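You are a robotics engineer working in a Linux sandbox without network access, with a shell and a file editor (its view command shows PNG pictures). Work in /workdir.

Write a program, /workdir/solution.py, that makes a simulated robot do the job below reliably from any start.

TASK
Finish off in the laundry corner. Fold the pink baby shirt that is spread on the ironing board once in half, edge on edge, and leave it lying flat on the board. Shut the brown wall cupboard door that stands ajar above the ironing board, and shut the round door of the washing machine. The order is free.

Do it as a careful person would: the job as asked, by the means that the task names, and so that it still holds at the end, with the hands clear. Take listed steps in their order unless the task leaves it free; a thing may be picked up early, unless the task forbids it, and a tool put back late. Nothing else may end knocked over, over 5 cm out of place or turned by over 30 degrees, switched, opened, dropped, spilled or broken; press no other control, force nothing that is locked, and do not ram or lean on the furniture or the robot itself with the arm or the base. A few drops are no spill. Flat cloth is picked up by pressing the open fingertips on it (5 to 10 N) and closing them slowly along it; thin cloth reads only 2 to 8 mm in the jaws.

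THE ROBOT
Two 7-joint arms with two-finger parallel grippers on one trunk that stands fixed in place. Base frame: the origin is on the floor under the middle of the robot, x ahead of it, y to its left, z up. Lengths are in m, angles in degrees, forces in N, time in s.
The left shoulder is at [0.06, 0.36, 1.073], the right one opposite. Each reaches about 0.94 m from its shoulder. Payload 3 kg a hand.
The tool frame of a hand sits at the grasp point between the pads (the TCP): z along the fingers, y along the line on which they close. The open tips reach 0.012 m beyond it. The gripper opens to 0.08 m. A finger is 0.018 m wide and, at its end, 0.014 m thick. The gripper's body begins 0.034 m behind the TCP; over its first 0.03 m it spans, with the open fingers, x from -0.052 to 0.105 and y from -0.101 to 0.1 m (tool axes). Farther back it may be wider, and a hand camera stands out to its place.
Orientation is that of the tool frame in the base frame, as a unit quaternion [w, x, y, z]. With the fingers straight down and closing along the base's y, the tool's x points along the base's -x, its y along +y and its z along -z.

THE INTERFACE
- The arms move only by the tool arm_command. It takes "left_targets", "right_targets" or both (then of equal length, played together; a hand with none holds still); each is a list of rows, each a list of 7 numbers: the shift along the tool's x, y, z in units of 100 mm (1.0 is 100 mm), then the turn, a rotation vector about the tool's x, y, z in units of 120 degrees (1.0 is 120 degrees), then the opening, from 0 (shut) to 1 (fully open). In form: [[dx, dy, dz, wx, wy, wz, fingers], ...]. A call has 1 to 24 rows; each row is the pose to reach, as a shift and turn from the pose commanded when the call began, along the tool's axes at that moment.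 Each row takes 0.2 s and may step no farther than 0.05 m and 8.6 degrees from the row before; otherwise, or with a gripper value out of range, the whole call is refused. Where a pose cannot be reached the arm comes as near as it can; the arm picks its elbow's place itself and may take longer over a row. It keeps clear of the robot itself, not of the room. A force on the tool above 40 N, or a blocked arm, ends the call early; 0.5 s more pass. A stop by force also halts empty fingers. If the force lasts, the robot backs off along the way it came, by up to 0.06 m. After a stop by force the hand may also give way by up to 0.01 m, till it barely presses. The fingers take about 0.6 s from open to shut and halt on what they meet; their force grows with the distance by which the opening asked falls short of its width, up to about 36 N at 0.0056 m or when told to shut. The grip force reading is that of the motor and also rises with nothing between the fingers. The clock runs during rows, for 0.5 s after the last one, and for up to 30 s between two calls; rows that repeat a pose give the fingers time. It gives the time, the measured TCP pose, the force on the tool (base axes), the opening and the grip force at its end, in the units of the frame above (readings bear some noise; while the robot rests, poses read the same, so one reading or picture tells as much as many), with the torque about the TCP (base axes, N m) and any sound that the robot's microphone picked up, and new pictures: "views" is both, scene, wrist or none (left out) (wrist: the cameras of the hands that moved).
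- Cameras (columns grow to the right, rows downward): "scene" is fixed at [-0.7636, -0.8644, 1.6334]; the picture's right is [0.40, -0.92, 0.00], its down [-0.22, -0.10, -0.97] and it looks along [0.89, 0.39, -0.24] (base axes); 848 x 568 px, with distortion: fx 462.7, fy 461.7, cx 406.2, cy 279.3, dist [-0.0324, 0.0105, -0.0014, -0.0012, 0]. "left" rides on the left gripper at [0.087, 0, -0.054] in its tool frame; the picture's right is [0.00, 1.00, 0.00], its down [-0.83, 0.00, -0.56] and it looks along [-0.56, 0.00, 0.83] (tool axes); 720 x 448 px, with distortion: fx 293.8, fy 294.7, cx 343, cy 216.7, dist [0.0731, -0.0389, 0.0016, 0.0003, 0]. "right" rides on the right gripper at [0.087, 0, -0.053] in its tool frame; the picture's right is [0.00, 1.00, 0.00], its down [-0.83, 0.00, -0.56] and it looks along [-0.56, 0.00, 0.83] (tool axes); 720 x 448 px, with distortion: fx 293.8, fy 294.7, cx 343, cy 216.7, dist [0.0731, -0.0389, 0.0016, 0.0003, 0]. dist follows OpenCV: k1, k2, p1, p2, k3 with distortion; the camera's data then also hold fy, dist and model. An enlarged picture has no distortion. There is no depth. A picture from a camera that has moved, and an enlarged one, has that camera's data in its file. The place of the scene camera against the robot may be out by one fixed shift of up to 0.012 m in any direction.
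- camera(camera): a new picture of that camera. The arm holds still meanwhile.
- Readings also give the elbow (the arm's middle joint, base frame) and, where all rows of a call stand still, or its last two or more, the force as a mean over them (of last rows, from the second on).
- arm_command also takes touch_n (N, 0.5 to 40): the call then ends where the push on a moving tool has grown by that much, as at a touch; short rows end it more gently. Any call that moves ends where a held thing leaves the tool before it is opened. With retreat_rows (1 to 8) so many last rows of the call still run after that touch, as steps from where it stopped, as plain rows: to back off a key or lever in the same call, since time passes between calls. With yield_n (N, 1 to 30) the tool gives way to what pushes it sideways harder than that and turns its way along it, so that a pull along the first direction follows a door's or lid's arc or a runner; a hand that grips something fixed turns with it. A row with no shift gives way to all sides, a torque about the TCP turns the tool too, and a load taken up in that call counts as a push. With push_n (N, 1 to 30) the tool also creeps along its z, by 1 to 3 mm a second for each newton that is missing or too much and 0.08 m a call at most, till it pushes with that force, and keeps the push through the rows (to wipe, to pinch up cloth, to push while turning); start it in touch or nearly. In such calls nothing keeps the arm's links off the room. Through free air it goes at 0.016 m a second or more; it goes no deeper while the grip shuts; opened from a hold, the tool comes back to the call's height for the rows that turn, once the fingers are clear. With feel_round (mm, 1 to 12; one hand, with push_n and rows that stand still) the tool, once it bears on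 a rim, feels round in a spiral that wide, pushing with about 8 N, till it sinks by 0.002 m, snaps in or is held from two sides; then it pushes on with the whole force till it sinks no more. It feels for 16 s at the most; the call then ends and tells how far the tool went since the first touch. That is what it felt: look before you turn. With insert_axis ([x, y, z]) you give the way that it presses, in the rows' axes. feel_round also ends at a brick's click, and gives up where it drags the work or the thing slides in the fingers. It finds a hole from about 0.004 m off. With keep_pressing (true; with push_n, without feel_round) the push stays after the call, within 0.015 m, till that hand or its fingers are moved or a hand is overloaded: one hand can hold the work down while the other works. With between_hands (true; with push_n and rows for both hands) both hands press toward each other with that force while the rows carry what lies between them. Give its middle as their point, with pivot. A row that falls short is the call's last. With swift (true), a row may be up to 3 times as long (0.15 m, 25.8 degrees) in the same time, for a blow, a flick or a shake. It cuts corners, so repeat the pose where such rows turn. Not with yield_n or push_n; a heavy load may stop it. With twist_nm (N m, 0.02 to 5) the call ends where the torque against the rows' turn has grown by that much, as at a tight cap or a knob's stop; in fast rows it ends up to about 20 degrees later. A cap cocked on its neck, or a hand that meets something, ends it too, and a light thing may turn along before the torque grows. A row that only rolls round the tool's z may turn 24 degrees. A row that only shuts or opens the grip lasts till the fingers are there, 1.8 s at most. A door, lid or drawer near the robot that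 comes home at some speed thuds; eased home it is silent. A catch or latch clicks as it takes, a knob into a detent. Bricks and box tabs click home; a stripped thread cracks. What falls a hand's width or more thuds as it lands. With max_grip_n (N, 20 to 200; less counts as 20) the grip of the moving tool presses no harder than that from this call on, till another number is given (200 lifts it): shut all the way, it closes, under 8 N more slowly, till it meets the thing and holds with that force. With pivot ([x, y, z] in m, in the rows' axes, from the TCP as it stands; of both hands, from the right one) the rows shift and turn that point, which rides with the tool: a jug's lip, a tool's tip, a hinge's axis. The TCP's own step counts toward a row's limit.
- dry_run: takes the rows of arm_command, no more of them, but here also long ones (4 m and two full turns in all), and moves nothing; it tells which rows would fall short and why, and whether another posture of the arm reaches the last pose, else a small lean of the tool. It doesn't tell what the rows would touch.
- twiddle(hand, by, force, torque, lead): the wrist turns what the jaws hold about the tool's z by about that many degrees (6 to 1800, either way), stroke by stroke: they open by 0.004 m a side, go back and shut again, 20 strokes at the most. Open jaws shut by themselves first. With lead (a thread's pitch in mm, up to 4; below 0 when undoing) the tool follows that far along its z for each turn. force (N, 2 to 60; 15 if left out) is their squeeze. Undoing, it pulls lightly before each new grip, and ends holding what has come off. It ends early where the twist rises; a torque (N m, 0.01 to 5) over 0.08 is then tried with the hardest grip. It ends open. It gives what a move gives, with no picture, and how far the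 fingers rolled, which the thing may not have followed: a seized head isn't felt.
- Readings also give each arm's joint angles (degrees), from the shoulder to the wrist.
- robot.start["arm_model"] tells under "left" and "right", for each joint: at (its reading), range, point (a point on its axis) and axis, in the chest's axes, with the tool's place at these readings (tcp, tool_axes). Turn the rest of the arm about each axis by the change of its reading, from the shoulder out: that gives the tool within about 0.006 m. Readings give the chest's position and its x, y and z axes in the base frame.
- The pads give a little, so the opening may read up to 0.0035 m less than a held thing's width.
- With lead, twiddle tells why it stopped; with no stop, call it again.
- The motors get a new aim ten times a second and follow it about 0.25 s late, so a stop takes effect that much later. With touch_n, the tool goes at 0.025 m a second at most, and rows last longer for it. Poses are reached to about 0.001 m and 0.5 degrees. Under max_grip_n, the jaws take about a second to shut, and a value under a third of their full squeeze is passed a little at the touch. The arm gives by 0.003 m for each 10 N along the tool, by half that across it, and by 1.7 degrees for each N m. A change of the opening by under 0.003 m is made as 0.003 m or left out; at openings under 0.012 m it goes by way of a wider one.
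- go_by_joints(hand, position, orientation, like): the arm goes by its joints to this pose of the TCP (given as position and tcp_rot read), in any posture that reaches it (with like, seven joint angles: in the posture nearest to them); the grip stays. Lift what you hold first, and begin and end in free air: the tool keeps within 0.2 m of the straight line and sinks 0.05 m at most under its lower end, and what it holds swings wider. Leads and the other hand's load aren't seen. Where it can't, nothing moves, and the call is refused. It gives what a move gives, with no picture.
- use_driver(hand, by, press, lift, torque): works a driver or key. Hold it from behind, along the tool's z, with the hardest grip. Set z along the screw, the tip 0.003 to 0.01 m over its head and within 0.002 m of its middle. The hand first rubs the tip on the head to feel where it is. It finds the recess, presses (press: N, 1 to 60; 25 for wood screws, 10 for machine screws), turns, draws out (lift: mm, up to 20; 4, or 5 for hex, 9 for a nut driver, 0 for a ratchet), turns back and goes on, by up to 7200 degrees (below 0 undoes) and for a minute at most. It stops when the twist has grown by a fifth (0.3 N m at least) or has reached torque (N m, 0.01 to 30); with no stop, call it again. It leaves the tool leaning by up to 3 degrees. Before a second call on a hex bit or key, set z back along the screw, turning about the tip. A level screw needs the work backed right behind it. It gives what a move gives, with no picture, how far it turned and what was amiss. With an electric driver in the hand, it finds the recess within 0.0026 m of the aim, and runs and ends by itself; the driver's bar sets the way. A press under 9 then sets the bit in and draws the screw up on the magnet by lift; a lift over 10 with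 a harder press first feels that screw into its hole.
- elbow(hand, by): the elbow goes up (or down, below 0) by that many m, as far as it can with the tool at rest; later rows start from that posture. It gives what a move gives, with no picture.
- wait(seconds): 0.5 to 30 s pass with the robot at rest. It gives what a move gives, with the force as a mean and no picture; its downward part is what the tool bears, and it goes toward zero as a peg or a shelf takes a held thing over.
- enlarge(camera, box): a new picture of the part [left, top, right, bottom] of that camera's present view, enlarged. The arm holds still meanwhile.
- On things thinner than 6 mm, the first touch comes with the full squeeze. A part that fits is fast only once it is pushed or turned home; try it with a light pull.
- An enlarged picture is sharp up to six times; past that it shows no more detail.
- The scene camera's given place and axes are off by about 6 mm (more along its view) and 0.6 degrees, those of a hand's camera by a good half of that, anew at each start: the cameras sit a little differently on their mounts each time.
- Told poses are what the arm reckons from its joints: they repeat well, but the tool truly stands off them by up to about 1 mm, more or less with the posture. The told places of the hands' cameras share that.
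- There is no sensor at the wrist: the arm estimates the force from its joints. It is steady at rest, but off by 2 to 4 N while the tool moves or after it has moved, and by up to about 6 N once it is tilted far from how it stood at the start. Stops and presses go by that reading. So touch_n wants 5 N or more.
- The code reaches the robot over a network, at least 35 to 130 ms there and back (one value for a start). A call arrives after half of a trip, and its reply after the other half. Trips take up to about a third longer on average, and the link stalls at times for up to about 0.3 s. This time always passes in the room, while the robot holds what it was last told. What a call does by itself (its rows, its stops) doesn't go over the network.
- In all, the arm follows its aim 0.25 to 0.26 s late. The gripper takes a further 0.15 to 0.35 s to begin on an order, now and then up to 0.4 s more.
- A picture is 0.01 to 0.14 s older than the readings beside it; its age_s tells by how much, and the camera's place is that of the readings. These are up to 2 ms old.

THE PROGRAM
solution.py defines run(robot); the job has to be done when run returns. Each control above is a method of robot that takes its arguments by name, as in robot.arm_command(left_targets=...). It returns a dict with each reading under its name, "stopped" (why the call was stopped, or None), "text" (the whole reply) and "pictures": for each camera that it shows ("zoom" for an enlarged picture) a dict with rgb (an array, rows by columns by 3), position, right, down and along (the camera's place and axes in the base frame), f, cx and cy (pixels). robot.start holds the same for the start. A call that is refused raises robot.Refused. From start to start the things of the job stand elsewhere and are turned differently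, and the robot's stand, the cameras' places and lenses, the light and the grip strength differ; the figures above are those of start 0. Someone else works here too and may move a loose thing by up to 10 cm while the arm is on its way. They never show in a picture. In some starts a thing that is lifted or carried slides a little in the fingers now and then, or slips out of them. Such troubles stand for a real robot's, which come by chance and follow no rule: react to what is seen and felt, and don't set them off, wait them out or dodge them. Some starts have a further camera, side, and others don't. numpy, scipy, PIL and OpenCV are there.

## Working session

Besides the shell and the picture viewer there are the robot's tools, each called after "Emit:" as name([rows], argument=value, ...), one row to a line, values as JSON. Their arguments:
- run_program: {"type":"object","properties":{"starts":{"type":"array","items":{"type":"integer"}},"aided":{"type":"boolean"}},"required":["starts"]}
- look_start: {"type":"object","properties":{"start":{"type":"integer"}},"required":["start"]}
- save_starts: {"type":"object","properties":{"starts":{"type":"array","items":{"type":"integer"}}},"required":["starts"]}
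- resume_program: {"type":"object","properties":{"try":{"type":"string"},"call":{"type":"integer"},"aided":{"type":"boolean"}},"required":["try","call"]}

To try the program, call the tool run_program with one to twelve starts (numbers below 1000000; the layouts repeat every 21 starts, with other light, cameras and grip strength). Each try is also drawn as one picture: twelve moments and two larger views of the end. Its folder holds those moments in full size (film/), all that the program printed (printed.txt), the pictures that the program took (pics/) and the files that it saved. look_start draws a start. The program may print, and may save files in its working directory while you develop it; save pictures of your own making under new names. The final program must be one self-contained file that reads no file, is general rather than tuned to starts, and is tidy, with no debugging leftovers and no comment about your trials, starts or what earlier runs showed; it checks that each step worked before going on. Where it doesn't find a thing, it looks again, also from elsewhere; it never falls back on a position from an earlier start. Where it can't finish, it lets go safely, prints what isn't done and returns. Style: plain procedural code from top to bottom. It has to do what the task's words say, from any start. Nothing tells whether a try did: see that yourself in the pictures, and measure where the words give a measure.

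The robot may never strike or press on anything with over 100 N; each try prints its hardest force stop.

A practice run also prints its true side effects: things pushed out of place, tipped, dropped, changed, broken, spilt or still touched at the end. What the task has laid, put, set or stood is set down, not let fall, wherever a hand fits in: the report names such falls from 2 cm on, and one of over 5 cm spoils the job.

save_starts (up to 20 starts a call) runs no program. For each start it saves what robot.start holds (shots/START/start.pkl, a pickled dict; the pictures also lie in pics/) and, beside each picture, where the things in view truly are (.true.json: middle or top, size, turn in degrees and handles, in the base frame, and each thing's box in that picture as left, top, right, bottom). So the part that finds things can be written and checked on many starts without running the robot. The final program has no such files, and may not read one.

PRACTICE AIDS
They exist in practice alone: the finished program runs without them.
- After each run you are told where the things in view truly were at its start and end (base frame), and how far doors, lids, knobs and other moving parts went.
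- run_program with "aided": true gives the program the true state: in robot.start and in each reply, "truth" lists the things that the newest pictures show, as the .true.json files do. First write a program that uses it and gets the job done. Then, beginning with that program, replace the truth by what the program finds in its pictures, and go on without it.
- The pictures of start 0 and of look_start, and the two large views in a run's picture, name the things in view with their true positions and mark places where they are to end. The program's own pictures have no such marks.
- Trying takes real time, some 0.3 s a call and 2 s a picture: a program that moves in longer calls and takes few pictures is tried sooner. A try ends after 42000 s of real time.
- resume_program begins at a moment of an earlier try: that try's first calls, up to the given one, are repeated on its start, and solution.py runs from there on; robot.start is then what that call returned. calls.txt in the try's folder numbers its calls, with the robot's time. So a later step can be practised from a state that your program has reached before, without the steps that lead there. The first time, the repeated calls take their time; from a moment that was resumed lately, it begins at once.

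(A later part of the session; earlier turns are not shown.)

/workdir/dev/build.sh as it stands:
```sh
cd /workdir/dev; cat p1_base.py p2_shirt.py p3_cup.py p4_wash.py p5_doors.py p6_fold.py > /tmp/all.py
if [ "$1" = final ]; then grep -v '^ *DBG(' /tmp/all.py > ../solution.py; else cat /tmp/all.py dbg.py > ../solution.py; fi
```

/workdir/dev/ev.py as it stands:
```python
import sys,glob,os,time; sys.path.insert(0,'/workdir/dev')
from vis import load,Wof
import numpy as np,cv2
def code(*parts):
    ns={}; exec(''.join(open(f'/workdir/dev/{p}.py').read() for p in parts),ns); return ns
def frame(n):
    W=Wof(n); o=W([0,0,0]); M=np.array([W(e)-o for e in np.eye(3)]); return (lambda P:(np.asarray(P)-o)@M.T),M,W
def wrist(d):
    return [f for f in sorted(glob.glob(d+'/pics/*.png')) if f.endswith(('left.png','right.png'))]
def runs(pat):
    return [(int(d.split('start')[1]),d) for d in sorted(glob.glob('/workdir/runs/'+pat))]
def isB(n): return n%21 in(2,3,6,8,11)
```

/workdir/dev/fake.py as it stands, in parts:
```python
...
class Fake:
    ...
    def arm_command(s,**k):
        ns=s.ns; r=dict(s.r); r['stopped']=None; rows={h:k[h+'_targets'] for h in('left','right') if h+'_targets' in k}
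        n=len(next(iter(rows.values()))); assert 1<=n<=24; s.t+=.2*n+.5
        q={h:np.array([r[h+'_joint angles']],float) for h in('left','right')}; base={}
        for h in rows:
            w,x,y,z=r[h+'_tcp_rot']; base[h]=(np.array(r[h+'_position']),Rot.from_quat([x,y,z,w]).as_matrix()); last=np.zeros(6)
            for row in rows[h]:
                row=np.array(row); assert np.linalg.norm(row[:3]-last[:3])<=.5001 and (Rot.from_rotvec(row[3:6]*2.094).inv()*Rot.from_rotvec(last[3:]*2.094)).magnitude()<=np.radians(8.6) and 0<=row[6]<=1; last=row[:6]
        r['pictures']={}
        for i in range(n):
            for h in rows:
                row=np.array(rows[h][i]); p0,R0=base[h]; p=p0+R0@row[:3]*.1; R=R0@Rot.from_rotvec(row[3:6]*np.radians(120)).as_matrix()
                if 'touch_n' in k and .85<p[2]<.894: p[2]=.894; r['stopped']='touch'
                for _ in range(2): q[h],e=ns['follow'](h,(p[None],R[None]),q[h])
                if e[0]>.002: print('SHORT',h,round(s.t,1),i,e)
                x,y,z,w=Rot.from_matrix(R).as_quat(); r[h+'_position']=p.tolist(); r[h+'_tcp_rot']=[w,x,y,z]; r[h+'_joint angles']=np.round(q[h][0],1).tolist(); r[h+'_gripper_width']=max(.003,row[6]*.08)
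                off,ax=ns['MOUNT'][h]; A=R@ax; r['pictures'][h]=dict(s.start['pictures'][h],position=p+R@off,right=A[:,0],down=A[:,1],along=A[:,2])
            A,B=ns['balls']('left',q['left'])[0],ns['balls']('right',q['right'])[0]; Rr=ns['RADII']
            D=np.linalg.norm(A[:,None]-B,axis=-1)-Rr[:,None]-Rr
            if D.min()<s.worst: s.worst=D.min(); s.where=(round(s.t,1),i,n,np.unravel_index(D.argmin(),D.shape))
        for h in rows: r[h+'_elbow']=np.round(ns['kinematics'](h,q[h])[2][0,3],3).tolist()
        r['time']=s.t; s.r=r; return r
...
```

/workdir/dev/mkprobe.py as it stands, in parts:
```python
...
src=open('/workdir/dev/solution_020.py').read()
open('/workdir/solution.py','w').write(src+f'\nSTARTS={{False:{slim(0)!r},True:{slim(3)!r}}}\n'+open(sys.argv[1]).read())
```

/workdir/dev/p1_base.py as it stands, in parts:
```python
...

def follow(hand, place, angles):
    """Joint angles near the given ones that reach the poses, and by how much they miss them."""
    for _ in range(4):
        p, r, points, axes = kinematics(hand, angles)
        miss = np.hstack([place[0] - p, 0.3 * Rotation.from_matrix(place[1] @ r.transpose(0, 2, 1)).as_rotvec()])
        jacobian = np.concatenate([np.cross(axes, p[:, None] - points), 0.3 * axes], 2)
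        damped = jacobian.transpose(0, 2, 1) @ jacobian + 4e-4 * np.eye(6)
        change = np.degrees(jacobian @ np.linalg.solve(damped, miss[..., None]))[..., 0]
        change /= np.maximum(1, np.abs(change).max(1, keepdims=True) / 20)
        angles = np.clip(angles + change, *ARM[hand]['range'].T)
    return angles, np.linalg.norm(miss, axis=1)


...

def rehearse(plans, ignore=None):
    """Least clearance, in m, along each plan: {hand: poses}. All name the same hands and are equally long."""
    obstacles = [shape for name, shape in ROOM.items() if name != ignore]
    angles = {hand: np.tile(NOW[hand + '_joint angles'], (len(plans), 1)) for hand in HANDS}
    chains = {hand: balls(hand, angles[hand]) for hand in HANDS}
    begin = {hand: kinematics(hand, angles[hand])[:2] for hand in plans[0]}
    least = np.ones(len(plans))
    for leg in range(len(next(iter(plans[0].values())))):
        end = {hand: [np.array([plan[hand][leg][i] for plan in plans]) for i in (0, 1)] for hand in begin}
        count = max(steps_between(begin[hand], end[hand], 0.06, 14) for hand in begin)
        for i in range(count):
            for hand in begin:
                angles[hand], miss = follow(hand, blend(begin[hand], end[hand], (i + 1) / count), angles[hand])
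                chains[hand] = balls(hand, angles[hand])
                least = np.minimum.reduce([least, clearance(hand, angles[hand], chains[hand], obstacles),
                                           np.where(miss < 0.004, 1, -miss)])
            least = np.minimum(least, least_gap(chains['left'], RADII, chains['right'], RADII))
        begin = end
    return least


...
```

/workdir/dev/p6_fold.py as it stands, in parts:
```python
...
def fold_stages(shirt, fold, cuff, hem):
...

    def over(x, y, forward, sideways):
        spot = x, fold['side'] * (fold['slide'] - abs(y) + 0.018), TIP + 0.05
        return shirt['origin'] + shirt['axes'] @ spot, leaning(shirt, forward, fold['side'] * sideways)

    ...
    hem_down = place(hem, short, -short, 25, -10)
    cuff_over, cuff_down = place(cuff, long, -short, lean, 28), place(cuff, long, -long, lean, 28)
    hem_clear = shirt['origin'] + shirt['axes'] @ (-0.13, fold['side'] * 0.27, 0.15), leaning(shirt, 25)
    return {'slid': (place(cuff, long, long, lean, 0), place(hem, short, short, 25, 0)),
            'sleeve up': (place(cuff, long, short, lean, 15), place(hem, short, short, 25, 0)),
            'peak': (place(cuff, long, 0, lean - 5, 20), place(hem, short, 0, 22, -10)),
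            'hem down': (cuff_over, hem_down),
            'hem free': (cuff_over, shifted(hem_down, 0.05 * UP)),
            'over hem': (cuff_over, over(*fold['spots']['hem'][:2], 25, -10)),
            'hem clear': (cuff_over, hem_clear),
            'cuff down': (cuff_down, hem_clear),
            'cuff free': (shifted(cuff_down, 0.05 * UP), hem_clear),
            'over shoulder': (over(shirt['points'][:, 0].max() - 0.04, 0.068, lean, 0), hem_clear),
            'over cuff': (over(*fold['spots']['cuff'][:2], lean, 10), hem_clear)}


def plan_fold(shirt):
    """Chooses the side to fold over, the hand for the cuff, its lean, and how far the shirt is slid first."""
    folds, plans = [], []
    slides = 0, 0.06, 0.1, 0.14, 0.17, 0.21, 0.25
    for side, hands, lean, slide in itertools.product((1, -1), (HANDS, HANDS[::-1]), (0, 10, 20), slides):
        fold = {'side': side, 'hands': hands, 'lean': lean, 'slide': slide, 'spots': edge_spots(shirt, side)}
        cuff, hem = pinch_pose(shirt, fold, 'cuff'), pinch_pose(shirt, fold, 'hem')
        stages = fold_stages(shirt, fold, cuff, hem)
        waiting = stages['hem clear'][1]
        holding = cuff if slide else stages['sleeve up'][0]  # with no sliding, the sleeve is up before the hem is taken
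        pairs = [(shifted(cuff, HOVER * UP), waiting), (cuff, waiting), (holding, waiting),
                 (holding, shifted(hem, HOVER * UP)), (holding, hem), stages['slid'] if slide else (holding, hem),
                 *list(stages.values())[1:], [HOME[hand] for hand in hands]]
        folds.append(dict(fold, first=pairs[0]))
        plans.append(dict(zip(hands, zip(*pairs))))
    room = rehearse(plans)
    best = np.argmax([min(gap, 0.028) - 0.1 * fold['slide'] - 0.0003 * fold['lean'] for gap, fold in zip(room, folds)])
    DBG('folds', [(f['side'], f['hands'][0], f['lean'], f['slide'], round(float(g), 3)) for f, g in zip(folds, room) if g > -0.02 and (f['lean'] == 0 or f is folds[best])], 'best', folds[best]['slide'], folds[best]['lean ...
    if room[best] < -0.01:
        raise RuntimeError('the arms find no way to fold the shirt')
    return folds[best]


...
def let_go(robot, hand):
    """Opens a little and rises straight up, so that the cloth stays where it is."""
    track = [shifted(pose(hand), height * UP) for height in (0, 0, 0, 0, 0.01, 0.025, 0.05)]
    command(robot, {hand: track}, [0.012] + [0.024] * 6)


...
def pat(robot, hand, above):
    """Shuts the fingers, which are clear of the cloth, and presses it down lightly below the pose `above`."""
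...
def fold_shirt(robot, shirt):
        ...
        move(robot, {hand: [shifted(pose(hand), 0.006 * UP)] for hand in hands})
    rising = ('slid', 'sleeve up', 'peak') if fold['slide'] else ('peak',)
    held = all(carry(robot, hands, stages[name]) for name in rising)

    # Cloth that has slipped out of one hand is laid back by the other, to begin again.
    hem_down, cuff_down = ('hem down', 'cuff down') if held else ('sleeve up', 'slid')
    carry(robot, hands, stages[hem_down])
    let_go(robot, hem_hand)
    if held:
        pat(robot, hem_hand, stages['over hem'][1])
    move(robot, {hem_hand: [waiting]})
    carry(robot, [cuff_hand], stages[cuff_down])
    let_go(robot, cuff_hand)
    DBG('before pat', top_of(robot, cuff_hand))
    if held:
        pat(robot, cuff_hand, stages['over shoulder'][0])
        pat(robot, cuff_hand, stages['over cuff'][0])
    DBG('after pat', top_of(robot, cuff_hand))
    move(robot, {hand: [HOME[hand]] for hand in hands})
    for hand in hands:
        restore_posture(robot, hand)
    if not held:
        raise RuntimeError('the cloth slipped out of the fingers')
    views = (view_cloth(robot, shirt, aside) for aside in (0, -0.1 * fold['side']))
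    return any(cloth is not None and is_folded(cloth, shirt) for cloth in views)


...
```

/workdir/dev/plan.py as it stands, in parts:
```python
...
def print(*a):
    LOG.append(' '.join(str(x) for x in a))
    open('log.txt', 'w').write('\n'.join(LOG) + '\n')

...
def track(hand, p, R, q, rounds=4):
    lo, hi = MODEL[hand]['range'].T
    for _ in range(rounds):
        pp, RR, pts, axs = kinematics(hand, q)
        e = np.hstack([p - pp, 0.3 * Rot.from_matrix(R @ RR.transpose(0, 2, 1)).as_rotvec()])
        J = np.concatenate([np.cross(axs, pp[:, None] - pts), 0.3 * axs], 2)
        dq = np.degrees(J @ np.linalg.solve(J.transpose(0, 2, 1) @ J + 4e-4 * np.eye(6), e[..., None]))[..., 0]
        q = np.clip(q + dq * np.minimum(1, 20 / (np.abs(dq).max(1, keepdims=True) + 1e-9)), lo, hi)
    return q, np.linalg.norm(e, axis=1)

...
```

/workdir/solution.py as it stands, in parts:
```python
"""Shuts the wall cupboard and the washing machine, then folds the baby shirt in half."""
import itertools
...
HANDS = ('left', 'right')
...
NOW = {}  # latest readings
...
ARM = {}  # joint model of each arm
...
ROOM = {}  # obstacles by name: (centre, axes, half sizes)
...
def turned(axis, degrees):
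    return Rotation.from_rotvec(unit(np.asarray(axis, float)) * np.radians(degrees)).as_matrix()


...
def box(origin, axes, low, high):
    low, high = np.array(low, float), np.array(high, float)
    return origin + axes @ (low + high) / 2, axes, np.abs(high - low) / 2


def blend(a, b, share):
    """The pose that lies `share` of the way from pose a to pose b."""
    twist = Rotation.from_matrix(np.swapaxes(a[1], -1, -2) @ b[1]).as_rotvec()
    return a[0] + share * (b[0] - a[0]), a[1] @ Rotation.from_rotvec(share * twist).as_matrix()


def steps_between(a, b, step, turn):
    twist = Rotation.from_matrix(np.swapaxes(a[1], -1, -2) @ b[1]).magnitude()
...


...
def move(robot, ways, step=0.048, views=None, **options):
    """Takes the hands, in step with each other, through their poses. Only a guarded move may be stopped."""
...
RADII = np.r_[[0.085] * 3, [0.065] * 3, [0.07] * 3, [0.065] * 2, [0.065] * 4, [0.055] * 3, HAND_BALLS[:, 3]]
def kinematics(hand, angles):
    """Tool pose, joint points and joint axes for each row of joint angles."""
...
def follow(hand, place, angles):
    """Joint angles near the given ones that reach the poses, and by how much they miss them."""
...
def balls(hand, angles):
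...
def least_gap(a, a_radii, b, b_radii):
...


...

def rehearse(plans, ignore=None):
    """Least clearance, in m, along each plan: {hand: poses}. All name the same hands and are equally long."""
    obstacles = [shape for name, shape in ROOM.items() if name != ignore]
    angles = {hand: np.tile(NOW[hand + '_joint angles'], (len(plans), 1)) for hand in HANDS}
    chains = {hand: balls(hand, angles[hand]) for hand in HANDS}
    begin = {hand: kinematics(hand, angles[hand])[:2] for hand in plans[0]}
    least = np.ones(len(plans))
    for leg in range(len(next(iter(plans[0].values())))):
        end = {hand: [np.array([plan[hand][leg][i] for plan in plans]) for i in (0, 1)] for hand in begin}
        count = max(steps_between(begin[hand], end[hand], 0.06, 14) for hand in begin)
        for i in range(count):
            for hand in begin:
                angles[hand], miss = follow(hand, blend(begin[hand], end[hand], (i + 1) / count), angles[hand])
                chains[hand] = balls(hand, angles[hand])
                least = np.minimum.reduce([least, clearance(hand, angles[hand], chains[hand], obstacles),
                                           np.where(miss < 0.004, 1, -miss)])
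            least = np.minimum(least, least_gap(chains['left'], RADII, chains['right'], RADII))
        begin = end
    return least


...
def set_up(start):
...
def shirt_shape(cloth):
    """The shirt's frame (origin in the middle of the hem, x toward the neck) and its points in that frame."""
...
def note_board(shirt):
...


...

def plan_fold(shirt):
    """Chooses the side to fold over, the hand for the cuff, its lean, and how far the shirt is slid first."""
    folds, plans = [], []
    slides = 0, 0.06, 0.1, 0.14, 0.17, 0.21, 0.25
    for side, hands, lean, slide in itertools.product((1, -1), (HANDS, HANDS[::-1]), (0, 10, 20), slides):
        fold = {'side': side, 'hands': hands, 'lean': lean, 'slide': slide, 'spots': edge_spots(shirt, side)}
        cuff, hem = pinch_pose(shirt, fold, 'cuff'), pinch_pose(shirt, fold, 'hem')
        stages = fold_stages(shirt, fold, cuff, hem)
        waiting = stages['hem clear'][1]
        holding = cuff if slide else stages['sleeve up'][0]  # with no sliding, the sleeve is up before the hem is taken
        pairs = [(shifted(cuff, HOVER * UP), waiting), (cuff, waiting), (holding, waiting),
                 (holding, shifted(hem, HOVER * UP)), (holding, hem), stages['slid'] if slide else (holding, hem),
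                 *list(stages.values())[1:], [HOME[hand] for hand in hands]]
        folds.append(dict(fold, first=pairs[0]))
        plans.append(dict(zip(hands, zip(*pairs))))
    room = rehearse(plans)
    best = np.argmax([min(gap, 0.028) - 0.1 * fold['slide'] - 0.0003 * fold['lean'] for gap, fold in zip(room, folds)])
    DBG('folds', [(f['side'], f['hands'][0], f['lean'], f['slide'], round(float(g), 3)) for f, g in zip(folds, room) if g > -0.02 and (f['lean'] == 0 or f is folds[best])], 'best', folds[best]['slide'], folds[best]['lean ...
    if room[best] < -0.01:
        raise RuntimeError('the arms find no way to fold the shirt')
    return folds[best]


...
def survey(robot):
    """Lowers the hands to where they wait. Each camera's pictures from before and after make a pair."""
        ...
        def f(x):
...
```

```bash
cd /workdir; cat > dev/t8.py <<'E'
# what limits the fold plan: t8.py start,dy,turn ...
import sys,time; sys.path.insert(0,'/workdir/dev')
from fake import *
from ev import frame,cv2
half=[(.52,.13),(.73,.13),(.678,.275),(.751,.283),(.82,.13),(.84,.045),(.825,0)]
poly=np.array(half+[(x,-y) for x,y in half[-2::-1]]); im=np.zeros((300,500),np.uint8); cv2.fillPoly(im,[np.round((poly+(0,.3))/.002).astype(np.int32)],1)
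yy,xx=np.nonzero(im); base=np.c_[xx*.002-.68,yy*.002-.3,0*xx]
src=open('/workdir/solution.py').read()
for arg in sys.argv[1:]:
    if '=>' in arg:
        a,b=arg.split('=>'); assert a in src,a; src=src.replace(a,b); print('##',arg); continue
    n,dy,turn,dx=(list(map(float,arg.split(',')))+[0,0,0])[:4]; n=int(n)
    ns={}; exec(src,ns); f=Fake(n,ns); B,M,W=frame(n); Q=M.T; globals().update({k:v for k,v in ns.items() if not k.startswith('__')})
    cl=(base@turned((0,0,1),turn).T+(.68+dx,.2+dy,.882))@M+W([0,0,0])
    set_up(f.start); survey(f); shirt=shirt_shape(cl); note_board(shirt)
    ROOM['cupboard']=box(W([.646,.471,1.512]),Q,(-0.04,-1.5,0),(0.5,1.5,1))
    keep={}; real=ns['rehearse']
    def spy(plans,ignore=None):
        keep['plans']=plans; keep['room']=real(plans,ignore); return keep['room']
    ns['rehearse']=spy
    try: fo=ns['plan_fold'](shirt); pick=(fo['side'],fo['hands'][0],fo['lean'],fo['slide'])
    except RuntimeError: pick=None
    i=keep['room'].argmax(); plan=keep['plans'][i]
    q={h:np.array([NOW[h+'_joint angles']]) for h in HANDS}; b={h:kinematics(h,q[h])[:2] for h in HANDS}; worst={}
    for leg in range(len(plan['left'])):
        e={h:[plan[h][leg][0][None],plan[h][leg][1][None]] for h in HANDS}; c=max(steps_between(b[h],e[h],.06,14) for h in HANDS)
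        for k in range(c):
            d={}; ch={}
            for h in HANDS:
                q[h],miss=follow(h,blend(b[h],e[h],(k+1)/c),q[h]); ch[h]=balls(h,q[h]); lo,hi=ARM[h]['range'].T
                d.update({h+' elbow':.004*(q[h][0,3]-32),h+' miss':1 if miss[0]<.004 else -miss[0],h+' own':least_gap(ch[h][:,15:],RADII[15:],ch[h][:,:8],RADII[:8])[0],h+' limit':.004*np.minimum(q[h]-lo,hi-q[h]).min()})
                for name,(centre,axes,hf) in ROOM.items():
                    out=np.abs((ch[h]-centre)@axes)-hf; g=(np.linalg.norm(np.maximum(out,0),axis=-1)+np.minimum(out.max(-1),0)-RADII)[0]; g[-8:]+=.03; d[h+' '+name]=g[6:].min()
            d['arms']=least_gap(ch['left'],RADII,ch['right'],RADII)[0]
            for kk,v in d.items():
                if v<worst.get(kk,(9,))[0]: worst[kk]=(round(float(v),3),leg)
        b=e
    print(arg,pick,round(keep['room'].max(),3),{k:v for k,v in worst.items() if v[0]<.035})
E
cd /tmp/chk; python3 /workdir/dev/t8.py 0 0,-0.05 0,0,8 3,0.1 3,0,-8 3,0,-4 "lean, 10), hem_clear=>lean, 15), hem_clear" 0 0,-0.05 0,0,8 0,0,-8 "lean, 15), hem_clear=>lean, 20), hem_clear" 0 0,-0.05 0,0,8 0,0,-8 3,0.1 3,0,-8
```

```text
0 (1, 'right', 0, 0.14) 0.03 {'arms': (0.03, 3)}
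0,-0.05 (1, 'right', 0, 0.17) 0.031 {'arms': (0.031, 3)}
0,0,8 (1, 'right', 0, 0.17) 0.028 {'arms': (0.029, 3)}
3,0.1 None -0.038 {'right elbow': (0.003, 10), 'right miss': (-0.038, 10)}
3,0,-8 None -0.065 {'right miss': (-0.054, 11)}
3,0,-4 (-1, 'left', 0, 0) 0.043 {}
## lean, 10), hem_clear=>lean, 15), hem_clear
0 (1, 'right', 0, 0.14) 0.03 {'arms': (0.03, 3)}
0,-0.05 (1, 'right', 0, 0.17) 0.031 {'arms': (0.031, 3)}
0,0,8 (1, 'right', 0, 0.17) 0.028 {'arms': (0.029, 3)}
0,0,-8 (1, 'right', 0, 0.14) 0.035 {}
## lean, 15), hem_clear=>lean, 20), hem_clear
0 (1, 'right', 0, 0.14) 0.03 {'arms': (0.03, 3)}
0,-0.05 (1, 'right', 0, 0.17) 0.031 {'arms': (0.031, 3)}
0,0,8 (1, 'right', 0, 0.17) 0.028 {'arms': (0.029, 3)}
0,0,-8 (1, 'right', 0, 0.14) 0.035 {}
3,0.1 None -0.038 {'right elbow': (0.003, 10), 'right miss': (-0.038, 10)}
3,0,-8 None -0.065 {'right miss': (-0.054, 11)}
```

```bash
cd /workdir; python3 - <<'E'
p='dev/p6_fold.py'; s=open(p).read()
def rep(a,b):
    global s
    assert s.count(a)==1,a
    s=s.replace(a,b)
rep("def over(x, y, forward, sideways):","def over(x, reach, forward, sideways):")
rep("(fold['slide'] - abs(y) + 0.018)","(fold['slide'] - reach)")
rep("over(*fold['spots']['hem'][:2], 25, -10)","over(fold['spots']['hem'][0], short, 25, -10)")
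rep("- 0.04, 0.068, lean, 0)","- 0.04, 0.05, lean, 0)")
rep("over(*fold['spots']['cuff'][:2], lean, 10)","over(fold['spots']['cuff'][0], long, lean, 10)")
open(p,'w').write(s)
E
sh dev/build.sh; cd /tmp/chk; python3 /workdir/dev/t3.py 0 3 0,-0.05 0,0,8 0,0,-8 2>&1 | grep -v ^joints | cut -c1-230
python3 /workdir/dev/t7.py 0,slip1 0,slip3 3,slip1 3,slip2 0,moved2 3,nohold 2>&1 | grep -v ^joints | cut -c1-200; cd /workdir; sed -n '/^def fold_stages/,/^def plan_fold/p' solution.py; sed -n '/^def pat/,/^def is_folded/p' solution.py
```

```text
== 0 sim 167.6 cpu 12.8 arm gap 0.033 [['right', '0.034'], ['left', '0.0585']]
    [102] folds [(1, 'right', 0, 0.1, 0.007), (1, 'right', 0, 0.14, 0.032), (1, 'right', 0, 0.17, 0.032), (1, 'right', 0, 0.21, -0.004)] best 0.14 0 0.03216
== 3 sim 186.7 cpu 15.9 arm gap 0.076 [['left', '0.034'], ['left', '0.03074']]
    [126] folds [(-1, 'left', 0, 0, 0.043)] best 0 0 0.04312
== 0,-0.05 sim 170.8 cpu 12.8 arm gap 0.027 [['right', '0.034'], ['left', '0.0585']]
    [105] folds [(1, 'right', 0, 0.14, 0.002), (1, 'right', 0, 0.17, 0.026), (1, 'right', 0, 0.21, 0.032), (1, 'right', 0, 0.25, 0.006)] best 0.17 0 0.02569
== 0,0,8 sim 170.8 cpu 12.5 arm gap 0.029 [['right', '0.034'], ['left', '0.03595']]
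    [105] folds [(1, 'right', 0, 0.1, -0.006), (1, 'right', 0, 0.14, 0.023), (1, 'right', 0, 0.17, 0.03), (1, 'right', 0, 0.21, -0.005)] best 0.17 0 0.02967
== 0,0,-8 sim 172.0 cpu 12.6 arm gap 0.041 [['right', '0.034'], ['left', '0.0585']]
    [106] folds [(1, 'right', 0, 0.06, -0.011), (1, 'right', 0, 0.1, 0.021), (1, 'right', 0, 0.14, 0.039), (1, 'right', 0, 0.17, 0.039), (1, 'right', 0, 0.21, 0.008)] best 0.14 0 0.03857
Trouble: the cloth slipped out of the fingers
== 0,slip1 sim 211.8 cpu 15.3 arm gap 0.03 [['right', '0.034'], ['left', '0.0585']]
    home [0.0, 0.0] pats 3
Trouble: the cloth slipped out of the fingers
== 0,slip3 sim 216.0 cpu 15.8 arm gap 0.031 [['right', '0.034'], ['left', '0.0585']]
    home [0.0, 0.0] pats 3
Trouble: the cuff slipped out of the fingers
== 3,slip1 sim 220.0 cpu 18.7 arm gap 0.075 [['left', '0.034'], ['left', '0.03074']]
    home [0.0, 0.0] pats 3
Trouble: the cloth slipped out of the fingers
== 3,slip2 sim 231.9 cpu 18.1 arm gap 0.075 [['left', '0.034'], ['left', '0.03074']]
    home [0.0, 0.0] pats 3
Trouble: the shirt is no longer where it was seen
== 0,moved2 sim 195.3 cpu 15.6 arm gap 0.023 [['right', '0.034'], ['left', '0.0585']]
    home [0.0, 0.0] pats 3
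Trouble: the fingers get no hold of the cloth
Trouble: the fingers get no hold of the cloth
Trouble: the fingers get no hold of the cloth
Not done: folding the shirt
== 3,nohold sim 269.5 cpu 19.9 arm gap 0.076 [['left', '0.034'], ['left', '0.03074']]
    home [0.0, 0.0] pats 0
def fold_stages(shirt, fold, cuff, hem):
    """Poses of the cuff's and the hem's hand, which took the cloth in the poses `cuff` and `hem`, stage by stage.

    Each goes up to a peak over the middle line and down again, so the cloth hangs straight and the lower half
    isn't pulled. Where the arms need room for that, they first slide the shirt toward the side that they hold.
    The stages named 'over' are those from which the folded cloth is patted flat.
    """
    outward = fold['side'] * shirt['axes'][:, 1]
    long, short = ((grip[0] - shirt['origin']) @ outward for grip in (cuff, hem))

    def place(grip, reach, at, forward, sideways):
        p = grip[0] + (at + fold['slide'] - reach) * outward + (0.004 + reach - abs(at)) * UP
        if at == -reach:  # the cuff's tuck takes up some cloth; the hem's corner unrolls beyond the fingers
            p = p + (-0.012 if grip is cuff else 0.005) * outward + 0.005 * UP
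        return p, leaning(shirt, forward, fold['side'] * sideways)

    def over(x, reach, forward, sideways):
        spot = x, fold['side'] * (fold['slide'] - reach), TIP + 0.05
        return shirt['origin'] + shirt['axes'] @ spot, leaning(shirt, forward, fold['side'] * sideways)

    lean = fold['lean']
    hem_down = place(hem, short, -short, 25, -10)
    cuff_over, cuff_down = place(cuff, long, -short, lean, 28), place(cuff, long, -long, lean, 28)
    hem_clear = shirt['origin'] + shirt['axes'] @ (-0.13, fold['side'] * 0.27, 0.15), leaning(shirt, 25)
    return {'slid': (place(cuff, long, long, lean, 0), place(hem, short, short, 25, 0)),
            'sleeve up': (place(cuff, long, short, lean, 15), place(hem, short, short, 25, 0)),
            'peak': (place(cuff, long, 0, lean - 5, 20), place(hem, short, 0, 22, -10)),
            'hem down': (cuff_over, hem_down),
            'hem free': (cuff_over, shifted(hem_down, 0.05 * UP)),
            'over hem': (cuff_over, over(fold['spots']['hem'][0], short, 25, -10)),
            'hem clear': (cuff_over, hem_clear),
            'cuff down': (cuff_down, hem_clear),
            'cuff free': (shifted(cuff_down, 0.05 * UP), hem_clear),
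            'over shoulder': (over(shirt['points'][:, 0].max() - 0.04, 0.05, lean, 0), hem_clear),
            'over cuff': (over(fold['spots']['cuff'][0], long, lean, 10), hem_clear)}


def plan_fold(shirt):
def pat(robot, hand, above):
    """Shuts the fingers, which are clear of the cloth, and presses it down lightly below the pose `above`."""
    command(robot, {hand: [pose(hand)]}, [0])
    move(robot, {hand: [above, shifted(above, -0.025 * UP)]})
    move(robot, {hand: [shifted(above, -0.065 * UP)]}, 0.004, touch_n=5)
    DBG('pat', pose(hand)[0], above[0])
    move(robot, {hand: [above]})


def is_folded(cloth, shirt):
```

```bash
cd /workdir; python3 - <<'E'
p='dev/p6_fold.py'; s=open(p).read()
def rep(a,b):
    global s
    assert s.count(a)==1,a
    s=s.replace(a,b)
rep("""            'over hem': (cuff_over, over(fold['spots']['hem'][0], short, 25, -10)),
""","")
rep("""            'over cuff': (over(fold['spots']['cuff'][0], long, lean, 10), hem_clear)}""",
"""            'over cuff': (above_cuff, hem_clear),
            'over hem': (above_cuff, over(fold['spots']['hem'][0], short, 25, -10)),
            'finished': (above_cuff, hem_clear)}""")
rep("""    return {'slid':""","""    above_cuff = over(fold['spots']['cuff'][0], long, lean, 10)
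    return {'slid':""")
rep("""    if held:
        pat(robot, hem_hand, stages['over hem'][1])
""","")
rep("""        pat(robot, cuff_hand, stages['over cuff'][0])
""","""        pat(robot, cuff_hand, stages['over cuff'][0])
        pat(robot, hem_hand, stages['over hem'][1])
        move(robot, {hem_hand: [waiting]})
""")
open(p,'w').write(s)
E
sh dev/build.sh; cd /tmp/chk; python3 /workdir/dev/t3.py 0 3 0,-0.05 0,0.05 0,0,8 0,0,-8 0,0.1 0,-0.1 3,0.05 3,-0.05 3,-0.1 3,0,8 2>&1 | grep -v ^joints | cut -c1-200;  sed -n '/Cloth that has slipped/,/^# ---/p' /workdir/solution.py
```

```text
== 0 sim 170.5 cpu 12.6 arm gap 0.033 [['right', '0.034'], ['left', '0.0585']]
    [102] folds [(1, 'right', 0, 0.1, 0.004), (1, 'right', 0, 0.14, 0.032), (1, 'right', 0, 0.17, 0.032), (1, 'right', 0, 0.21, -0.004)] best 0.14 0 0.03216
Trouble: the arms find no way to fold the shirt
Trouble: the arms find no way to fold the shirt
Trouble: the arms find no way to fold the shirt
Not done: folding the shirt
== 3 sim 135.7 cpu 19.4 arm gap 0.318 [['left', '0.034'], ['left', '0.03074']]
    [136] folds [(-1, 'left', 0, 0, -0.017)] best 0 0 -0.01665
== 0,-0.05 sim 173.3 cpu 12.8 arm gap 0.03 [['right', '0.034'], ['left', '0.0585']]
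    [105] folds [(1, 'right', 0, 0.14, -0.001), (1, 'right', 0, 0.17, 0.022), (1, 'right', 0, 0.21, 0.032), (1, 'right', 0, 0.25, 0.006)] best 0.21 0 0.03181
== 0,0.05 sim 168.9 cpu 12.6 arm gap 0.038 [['right', '0.034'], ['left', '0.0585']]
    [101] folds [(1, 'right', 0, 0.06, 0.008), (1, 'right', 0, 0.1, 0.034), (1, 'right', 0, 0.14, 0.016), (1, 'right', 0, 0.17, -0.014)] best 0.1 0 0.03449
== 0,0,8 sim 173.5 cpu 12.7 arm gap 0.029 [['right', '0.034'], ['left', '0.03595']]
    [105] folds [(1, 'right', 0, 0.1, -0.009), (1, 'right', 0, 0.14, 0.021), (1, 'right', 0, 0.17, 0.03), (1, 'right', 0, 0.21, -0.005)] best 0.17 0 0.02967
== 0,0,-8 sim 174.9 cpu 12.9 arm gap 0.041 [['right', '0.034'], ['left', '0.0585']]
    [106] folds [(1, 'right', 0, 0.06, -0.016), (1, 'right', 0, 0.1, 0.016), (1, 'right', 0, 0.14, 0.039), (1, 'right', 0, 0.17, 0.039), (1, 'right', 0, 0.21, 0.008)] best 0.14 0 0.03857
== 0,0.1 sim 172.1 cpu 12.5 arm gap 0.044 [['right', '0.034'], ['left', '0.0585']]
    [105] folds [(1, 'right', 0, 0, -0.003), (1, 'right', 0, 0.06, 0.038), (1, 'right', 0, 0.1, 0.006)] best 0.06 0 0.03842
== 0,-0.1 sim 172.1 cpu 12.9 arm gap 0.018 [['right', '0.034'], ['left', '0.0585']]
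    [104] folds [(1, 'right', 0, 0.17, -0.013), (1, 'right', 0, 0.21, 0.014), (1, 'right', 0, 0.25, 0.014)] best 0.21 0 0.01388
== 3,0.05 sim 190.4 cpu 16.1 arm gap 0.069 [['left', '0.034'], ['left', '0.03074']]
    [125] folds [(-1, 'left', 0, 0, -0.009)] best 0 0 -0.008742
Trouble: the arms find no way to fold the shirt
Trouble: the arms find no way to fold the shirt
Trouble: the arms find no way to fold the shirt
Not done: folding the shirt
== 3,-0.05 sim 137.5 cpu 18.7 arm gap 0.268 [['left', '0.034'], ['left', '0.03074']]
    [138] folds [] best 0 10 -0.05347
Trouble: the arms find no way to fold the shirt
Trouble: the arms find no way to fold the shirt
Trouble: the arms find no way to fold the shirt
Not done: folding the shirt
== 3,-0.1 sim 138.1 cpu 18.8 arm gap 0.218 [['left', '0.034'], ['left', '0.03074']]
    [138] folds [(-1, 'left', 20, 0, -0.013)] best 0 20 -0.01272
Trouble: the arms find no way to fold the shirt
Trouble: the arms find no way to fold the shirt
Trouble: the arms find no way to fold the shirt
Not done: folding the shirt
== 3,0,8 sim 135.5 cpu 18.6 arm gap 0.249 [['left', '0.034'], ['left', '0.0255']]
    [136] folds [] best 0 10 -0.02214
    # Cloth that has slipped out of one hand is laid back by the other, to begin again.
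    hem_down, cuff_down = ('hem down', 'cuff down') if held else ('sleeve up', 'slid')
    carry(robot, hands, stages[hem_down])
    let_go(robot, hem_hand)
    move(robot, {hem_hand: [waiting]})
    carry(robot, [cuff_hand], stages[cuff_down])
    let_go(robot, cuff_hand)
    DBG('before pat', top_of(robot, cuff_hand))
    if held:
        pat(robot, cuff_hand, stages['over shoulder'][0])
        pat(robot, cuff_hand, stages['over cuff'][0])
        pat(robot, hem_hand, stages['over hem'][1])
        move(robot, {hem_hand: [waiting]})
    DBG('after pat', top_of(robot, cuff_hand))
    move(robot, {hand: [HOME[hand]] for hand in hands})
    for hand in hands:
        restore_posture(robot, hand)
    if not held:
        raise RuntimeError('the cloth slipped out of the fingers')
    views = (view_cloth(robot, shirt, aside) for aside in (0, -0.1 * fold['side']))
    return any(cloth is not None and is_folded(cloth, shirt) for cloth in views)


# ---------------------------------------------------------------- the job
```

```bash
cd /tmp/chk; python3 /workdir/dev/t8.py 3 3,-0.05 3,0,8 0
```

```text
3 None -0.017 {'right miss': (-0.016, 15)}
3,-0.05 None -0.053 {'right miss': (-0.053, 16)}
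3,0,8 None -0.022 {'right miss': (-0.023, 16)}
0 (1, 'right', 0, 0.14) 0.03 {'arms': (0.03, 3)}
```

```bash
cd /tmp/chk; sed -e "s/^        b=e$/        b=e; print(leg,np.round(q['right'][0]),np.round(miss,3)) if leg>=8 else 0/" /workdir/dev/t8.py > /tmp/t8v.py; sed -i "s/^    print(arg,pick/    print(ARM['right']['range'].T); print(arg,pick/" /tmp/t8v.py; python3 /tmp/t8v.py 3 3,0,-8
```

```text
8 [ 28.  60.  44.  70. -69.  52.  91.] [0.]
9 [ 27.  56.  46.  70. -66.  56.  89.] [0.]
10 [  4. -30.  44. 155.   5.  30.  42.] [0.]
11 [  4. -30.  44. 155.   5.  30.  42.] [0.]
12 [  4. -30.  44. 155.   5.  30.  42.] [0.]
13 [  4. -30.  44. 155.   5.  30.  42.] [0.]
14 [  4. -30.  44. 155.   5.  30.  42.] [0.]
15 [-99. -54. 144.  73.  16.  39.  54.] [0.]
16 [  4. -30.  43. 155.   5.  30.  43.] [0.]
17 [ -6.  -8.   6. 118.   1.  70.  -1.] [0.]
[[-164.  -99. -164.    6. -164.  -33. -209.]
 [ 164.   99.  164.  174.  164.  179.  119.]]
3 None -0.017 {'right miss': (-0.016, 15)}
8 [ 34.  67.  46.  56. -71.  60.  94.] [0.]
9 [ 33.  64.  48.  56. -69.  64.  92.] [0.]
10 [  6. -29.  49. 151.  -1.  37.  62.] [0.005]
11 [  6. -29.  49. 151.  -1.  37.  62.] [0.]
12 [  6. -29.  49. 151.  -1.  37.  62.] [0.]
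13 [  6. -29.  49. 151.  -1.  37.  62.] [0.]
14 [  6. -29.  49. 151.  -1.  37.  62.] [0.]
15 [ 34.  65.  47.  54. -69.  64.  92.] [0.]
16 [  6. -29.  49. 151.  -1.  37.  62.] [0.]
17 [ -2.  -8.   2. 118.   0.  70.  -0.] [0.]
[[-164.  -99. -164.    6. -164.  -33. -209.]
 [ 164.   99.  164.  174.  164.  179.  119.]]
3,0,-8 None -0.07 {'right miss': (-0.077, 10)}
```

```bash
cd /workdir; python3 - <<'E'
p='dev/p6_fold.py'; s=open(p).read()
def rep(a,b):
    global s
    assert s.count(a)==1,a
    s=s.replace(a,b)
rep("""            'hem clear': (cuff_over, hem_clear),
""","""            'over hem': (cuff_over, over(fold['spots']['hem'][0], short, 25, -10)),
            'hem clear': (cuff_over, hem_clear),
""")
rep("""            'over cuff': (above_cuff, hem_clear),
            'over hem': (above_cuff, over(fold['spots']['hem'][0], short, 25, -10)),
            'finished': (above_cuff, hem_clear)}""","""            'over cuff': (over(fold['spots']['cuff'][0], long, lean, 10), hem_clear)}""")
rep("""    above_cuff = over(fold['spots']['cuff'][0], long, lean, 10)
""","")
rep("""        pat(robot, hem_hand, stages['over hem'][1])
        move(robot, {hem_hand: [waiting]})
""","")
rep("""    let_go(robot, hem_hand)
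""","""    let_go(robot, hem_hand)
    if held:
        pat(robot, hem_hand, stages['over hem'][1])
""")
open(p,'w').write(s)
E
sh dev/build.sh; cd /tmp/chk; C="3 3,0.1 3,0,-8 3,0,-15 3,0,15 3,0.05,-5 3,0,0,0.02"; python3 /workdir/dev/t8.py $C "* 0.27, 0.15)=>* 0.17, 0.15)" $C "* 0.17, 0.15)=>* 0.27, 0.15)" "for _ in range(4):=>for _ in range(8):" $C
```

```text
3 (-1, 'left', 0, 0) 0.044 {}
3,0.1 None -0.032 {'right elbow': (0.003, 10), 'right miss': (-0.031, 10)}
3,0,-8 None -0.066 {'right miss': (-0.054, 11)}
3,0,-15 None -0.029 {'right elbow': (-0.029, 10), 'right miss': (-0.022, 11), 'right limit': (0.027, 15), 'arms': (0.02, 1)}
3,0,15 (-1, 'left', 20, 0) 0.024 {'arms': (0.025, 3)}
3,0.05,-5 None -0.029 {'right elbow': (-0.029, 9), 'right miss': (-0.022, 11)}
3,0,0,0.02 (-1, 'left', 10, 0) 0.044 {}
## * 0.27, 0.15)=>* 0.17, 0.15)
3 (-1, 'left', 10, 0) 0.02 {'arms': (0.02, 3)}
3,0.1 None -0.043 {'right elbow': (0.005, 8), 'right miss': (-0.031, 10), 'arms': (-0.042, 1)}
3,0,-8 None -0.03 {'arms': (-0.029, 1)}
3,0,-15 None -0.068 {'right elbow': (-0.028, 10), 'right miss': (-0.016, 11), 'arms': (-0.067, 1)}
3,0,15 (-1, 'left', 20, 0) 0.024 {'arms': (0.025, 3)}
3,0.05,-5 None -0.042 {'right elbow': (-0.028, 9), 'right miss': (-0.016, 11), 'arms': (-0.041, 1)}
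3,0,0,0.02 (-1, 'left', 20, 0) 0.02 {'arms': (0.02, 3)}
## * 0.17, 0.15)=>* 0.27, 0.15)
## for _ in range(4):=>for _ in range(8):
3 (-1, 'left', 0, 0) 0.044 {}
3,0.1 None -0.031 {'right elbow': (-0.002, 10), 'right miss': (-0.031, 10)}
3,0,-8 (-1, 'left', 0, 0) 0.043 {}
3,0,-15 None -0.029 {'right elbow': (-0.029, 10), 'right limit': (0.026, 11), 'arms': (0.02, 1)}
3,0,15 (-1, 'left', 20, 0) 0.024 {'arms': (0.025, 3)}
3,0.05,-5 None -0.029 {'right elbow': (-0.029, 8), 'right miss': (-0.006, 10)}
3,0,0,0.02 (-1, 'left', 10, 0) 0.044 {}
```

```bash
cd /tmp/chk; nproc; python3 - <<'E' > /tmp/cases.txt
import numpy as np
r=np.random.default_rng(1)
for n in (3,6,8,0):
    print(' '.join(f'{n},{r.uniform(-.012,.012):.3f},{r.uniform(-2.5,2.5):.1f},{r.uniform(-.012,.012):.3f}' for _ in range(24)))
E
while read l; do python3 /workdir/dev/t8.py $l > /tmp/mc_${l:0:1}.txt & done < /tmp/cases.txt; wait; for n in 3 6 8 0; do echo $n; awk '{print $2,$3,$4,$5, ($6<0.02?"LOW "$0:"ok")}' /tmp/mc_$n.txt | sort | uniq -c | cut -c1-200; done
```

```text
2
3
     23 (-1, 'left', 0, 0) ok
      1 (-1, 'left', 10, 0) ok
6
      1 (-1, 'left', 0, 0) LOW 6,-0.000,-1.4,-0.009 (-1, 'left', 0, 0) -0.005 {'right miss': (-0.005, 11)}
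     22 (-1, 'left', 0, 0) ok
      1 (-1, 'left', 10, 0) ok
8
     23 (-1, 'left', 0, 0) ok
      1 (-1, 'left', 10, 0) ok
0
     24 (1, 'right', 0, 0.14) ok
```

```bash
cd /workdir; cp dev/p1_base.py dev/p1_base_020.py; python3 - <<'E'
def edit(p,pairs):
    s=open(p).read()
    for a,b in pairs:
        assert s.count(a)==1,a
        s=s.replace(a,b)
    open(p,'w').write(s)
edit('dev/p1_base.py',[("def follow(hand, place, angles):","def follow(hand, place, angles, rounds=4):"),
("    for _ in range(4):\n        p, r, points","    for _ in range(rounds):\n        p, r, points"),
("def rehearse(plans, ignore=None):","def rehearse(plans, ignore=None, rounds=4):"),
("""                angles[hand], miss = follow(hand, blend(begin[hand], end[hand], (i + 1) / count), angles[hand])
""","""                place = blend(begin[hand], end[hand], (i + 1) / count)
                angles[hand], miss = follow(hand, place, angles[hand], rounds)
""")])
edit('dev/p6_fold.py',[("    room = rehearse(plans)\n","    room = rehearse(plans, rounds=10)  # where an arm's shoulder joints line up, they turn far for a short step\n")])
edit('dev/t8.py',[("def spy(plans,ignore=None):","def spy(plans,ignore=None,rounds=4):"),("real(plans,ignore)","real(plans,ignore,rounds)"),("(k+1)/c),q[h]);","(k+1)/c),q[h],10);")])
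E
sh dev/build.sh; cd /tmp/chk; python3 - <<'E' > /tmp/cases.txt
import numpy as np
r=np.random.default_rng(1)
for n in (3,6,8,0):
    print(' '.join(f'{n},{r.uniform(-.012,.012):.3f},{r.uniform(-2.5,2.5):.1f},{r.uniform(-.012,.012):.3f}' for _ in range(24)),
          ' '.join(f'{n},{r.uniform(-.03,.03):.3f},{r.uniform(-5,5):.1f},{r.uniform(-.015,.015):.3f}' for _ in range(16)))
E
while read l; do OMP_NUM_THREADS=1 python3 /workdir/dev/t8.py $l > /tmp/mc_${l:0:1}.txt & done < /tmp/cases.txt; wait; for n in 3 6 8 0; do echo $n; awk '{print $2,$3,$4,$5, ($6<0.02||$2=="None"?"LOW "$0:"ok")}' /tmp/mc_$n.txt | sort | uniq -c | cut -c1-200; done
```

```text
3
     37 (-1, 'left', 0, 0) ok
      3 (-1, 'left', 10, 0) ok
6
     37 (-1, 'left', 0, 0) ok
      3 (-1, 'left', 10, 0) ok
8
     38 (-1, 'left', 0, 0) ok
      2 (-1, 'left', 10, 0) ok
0
      1 (1, 'right', 0, 0.1) ok
     36 (1, 'right', 0, 0.14) ok
      3 (1, 'right', 0, 0.17) ok
```

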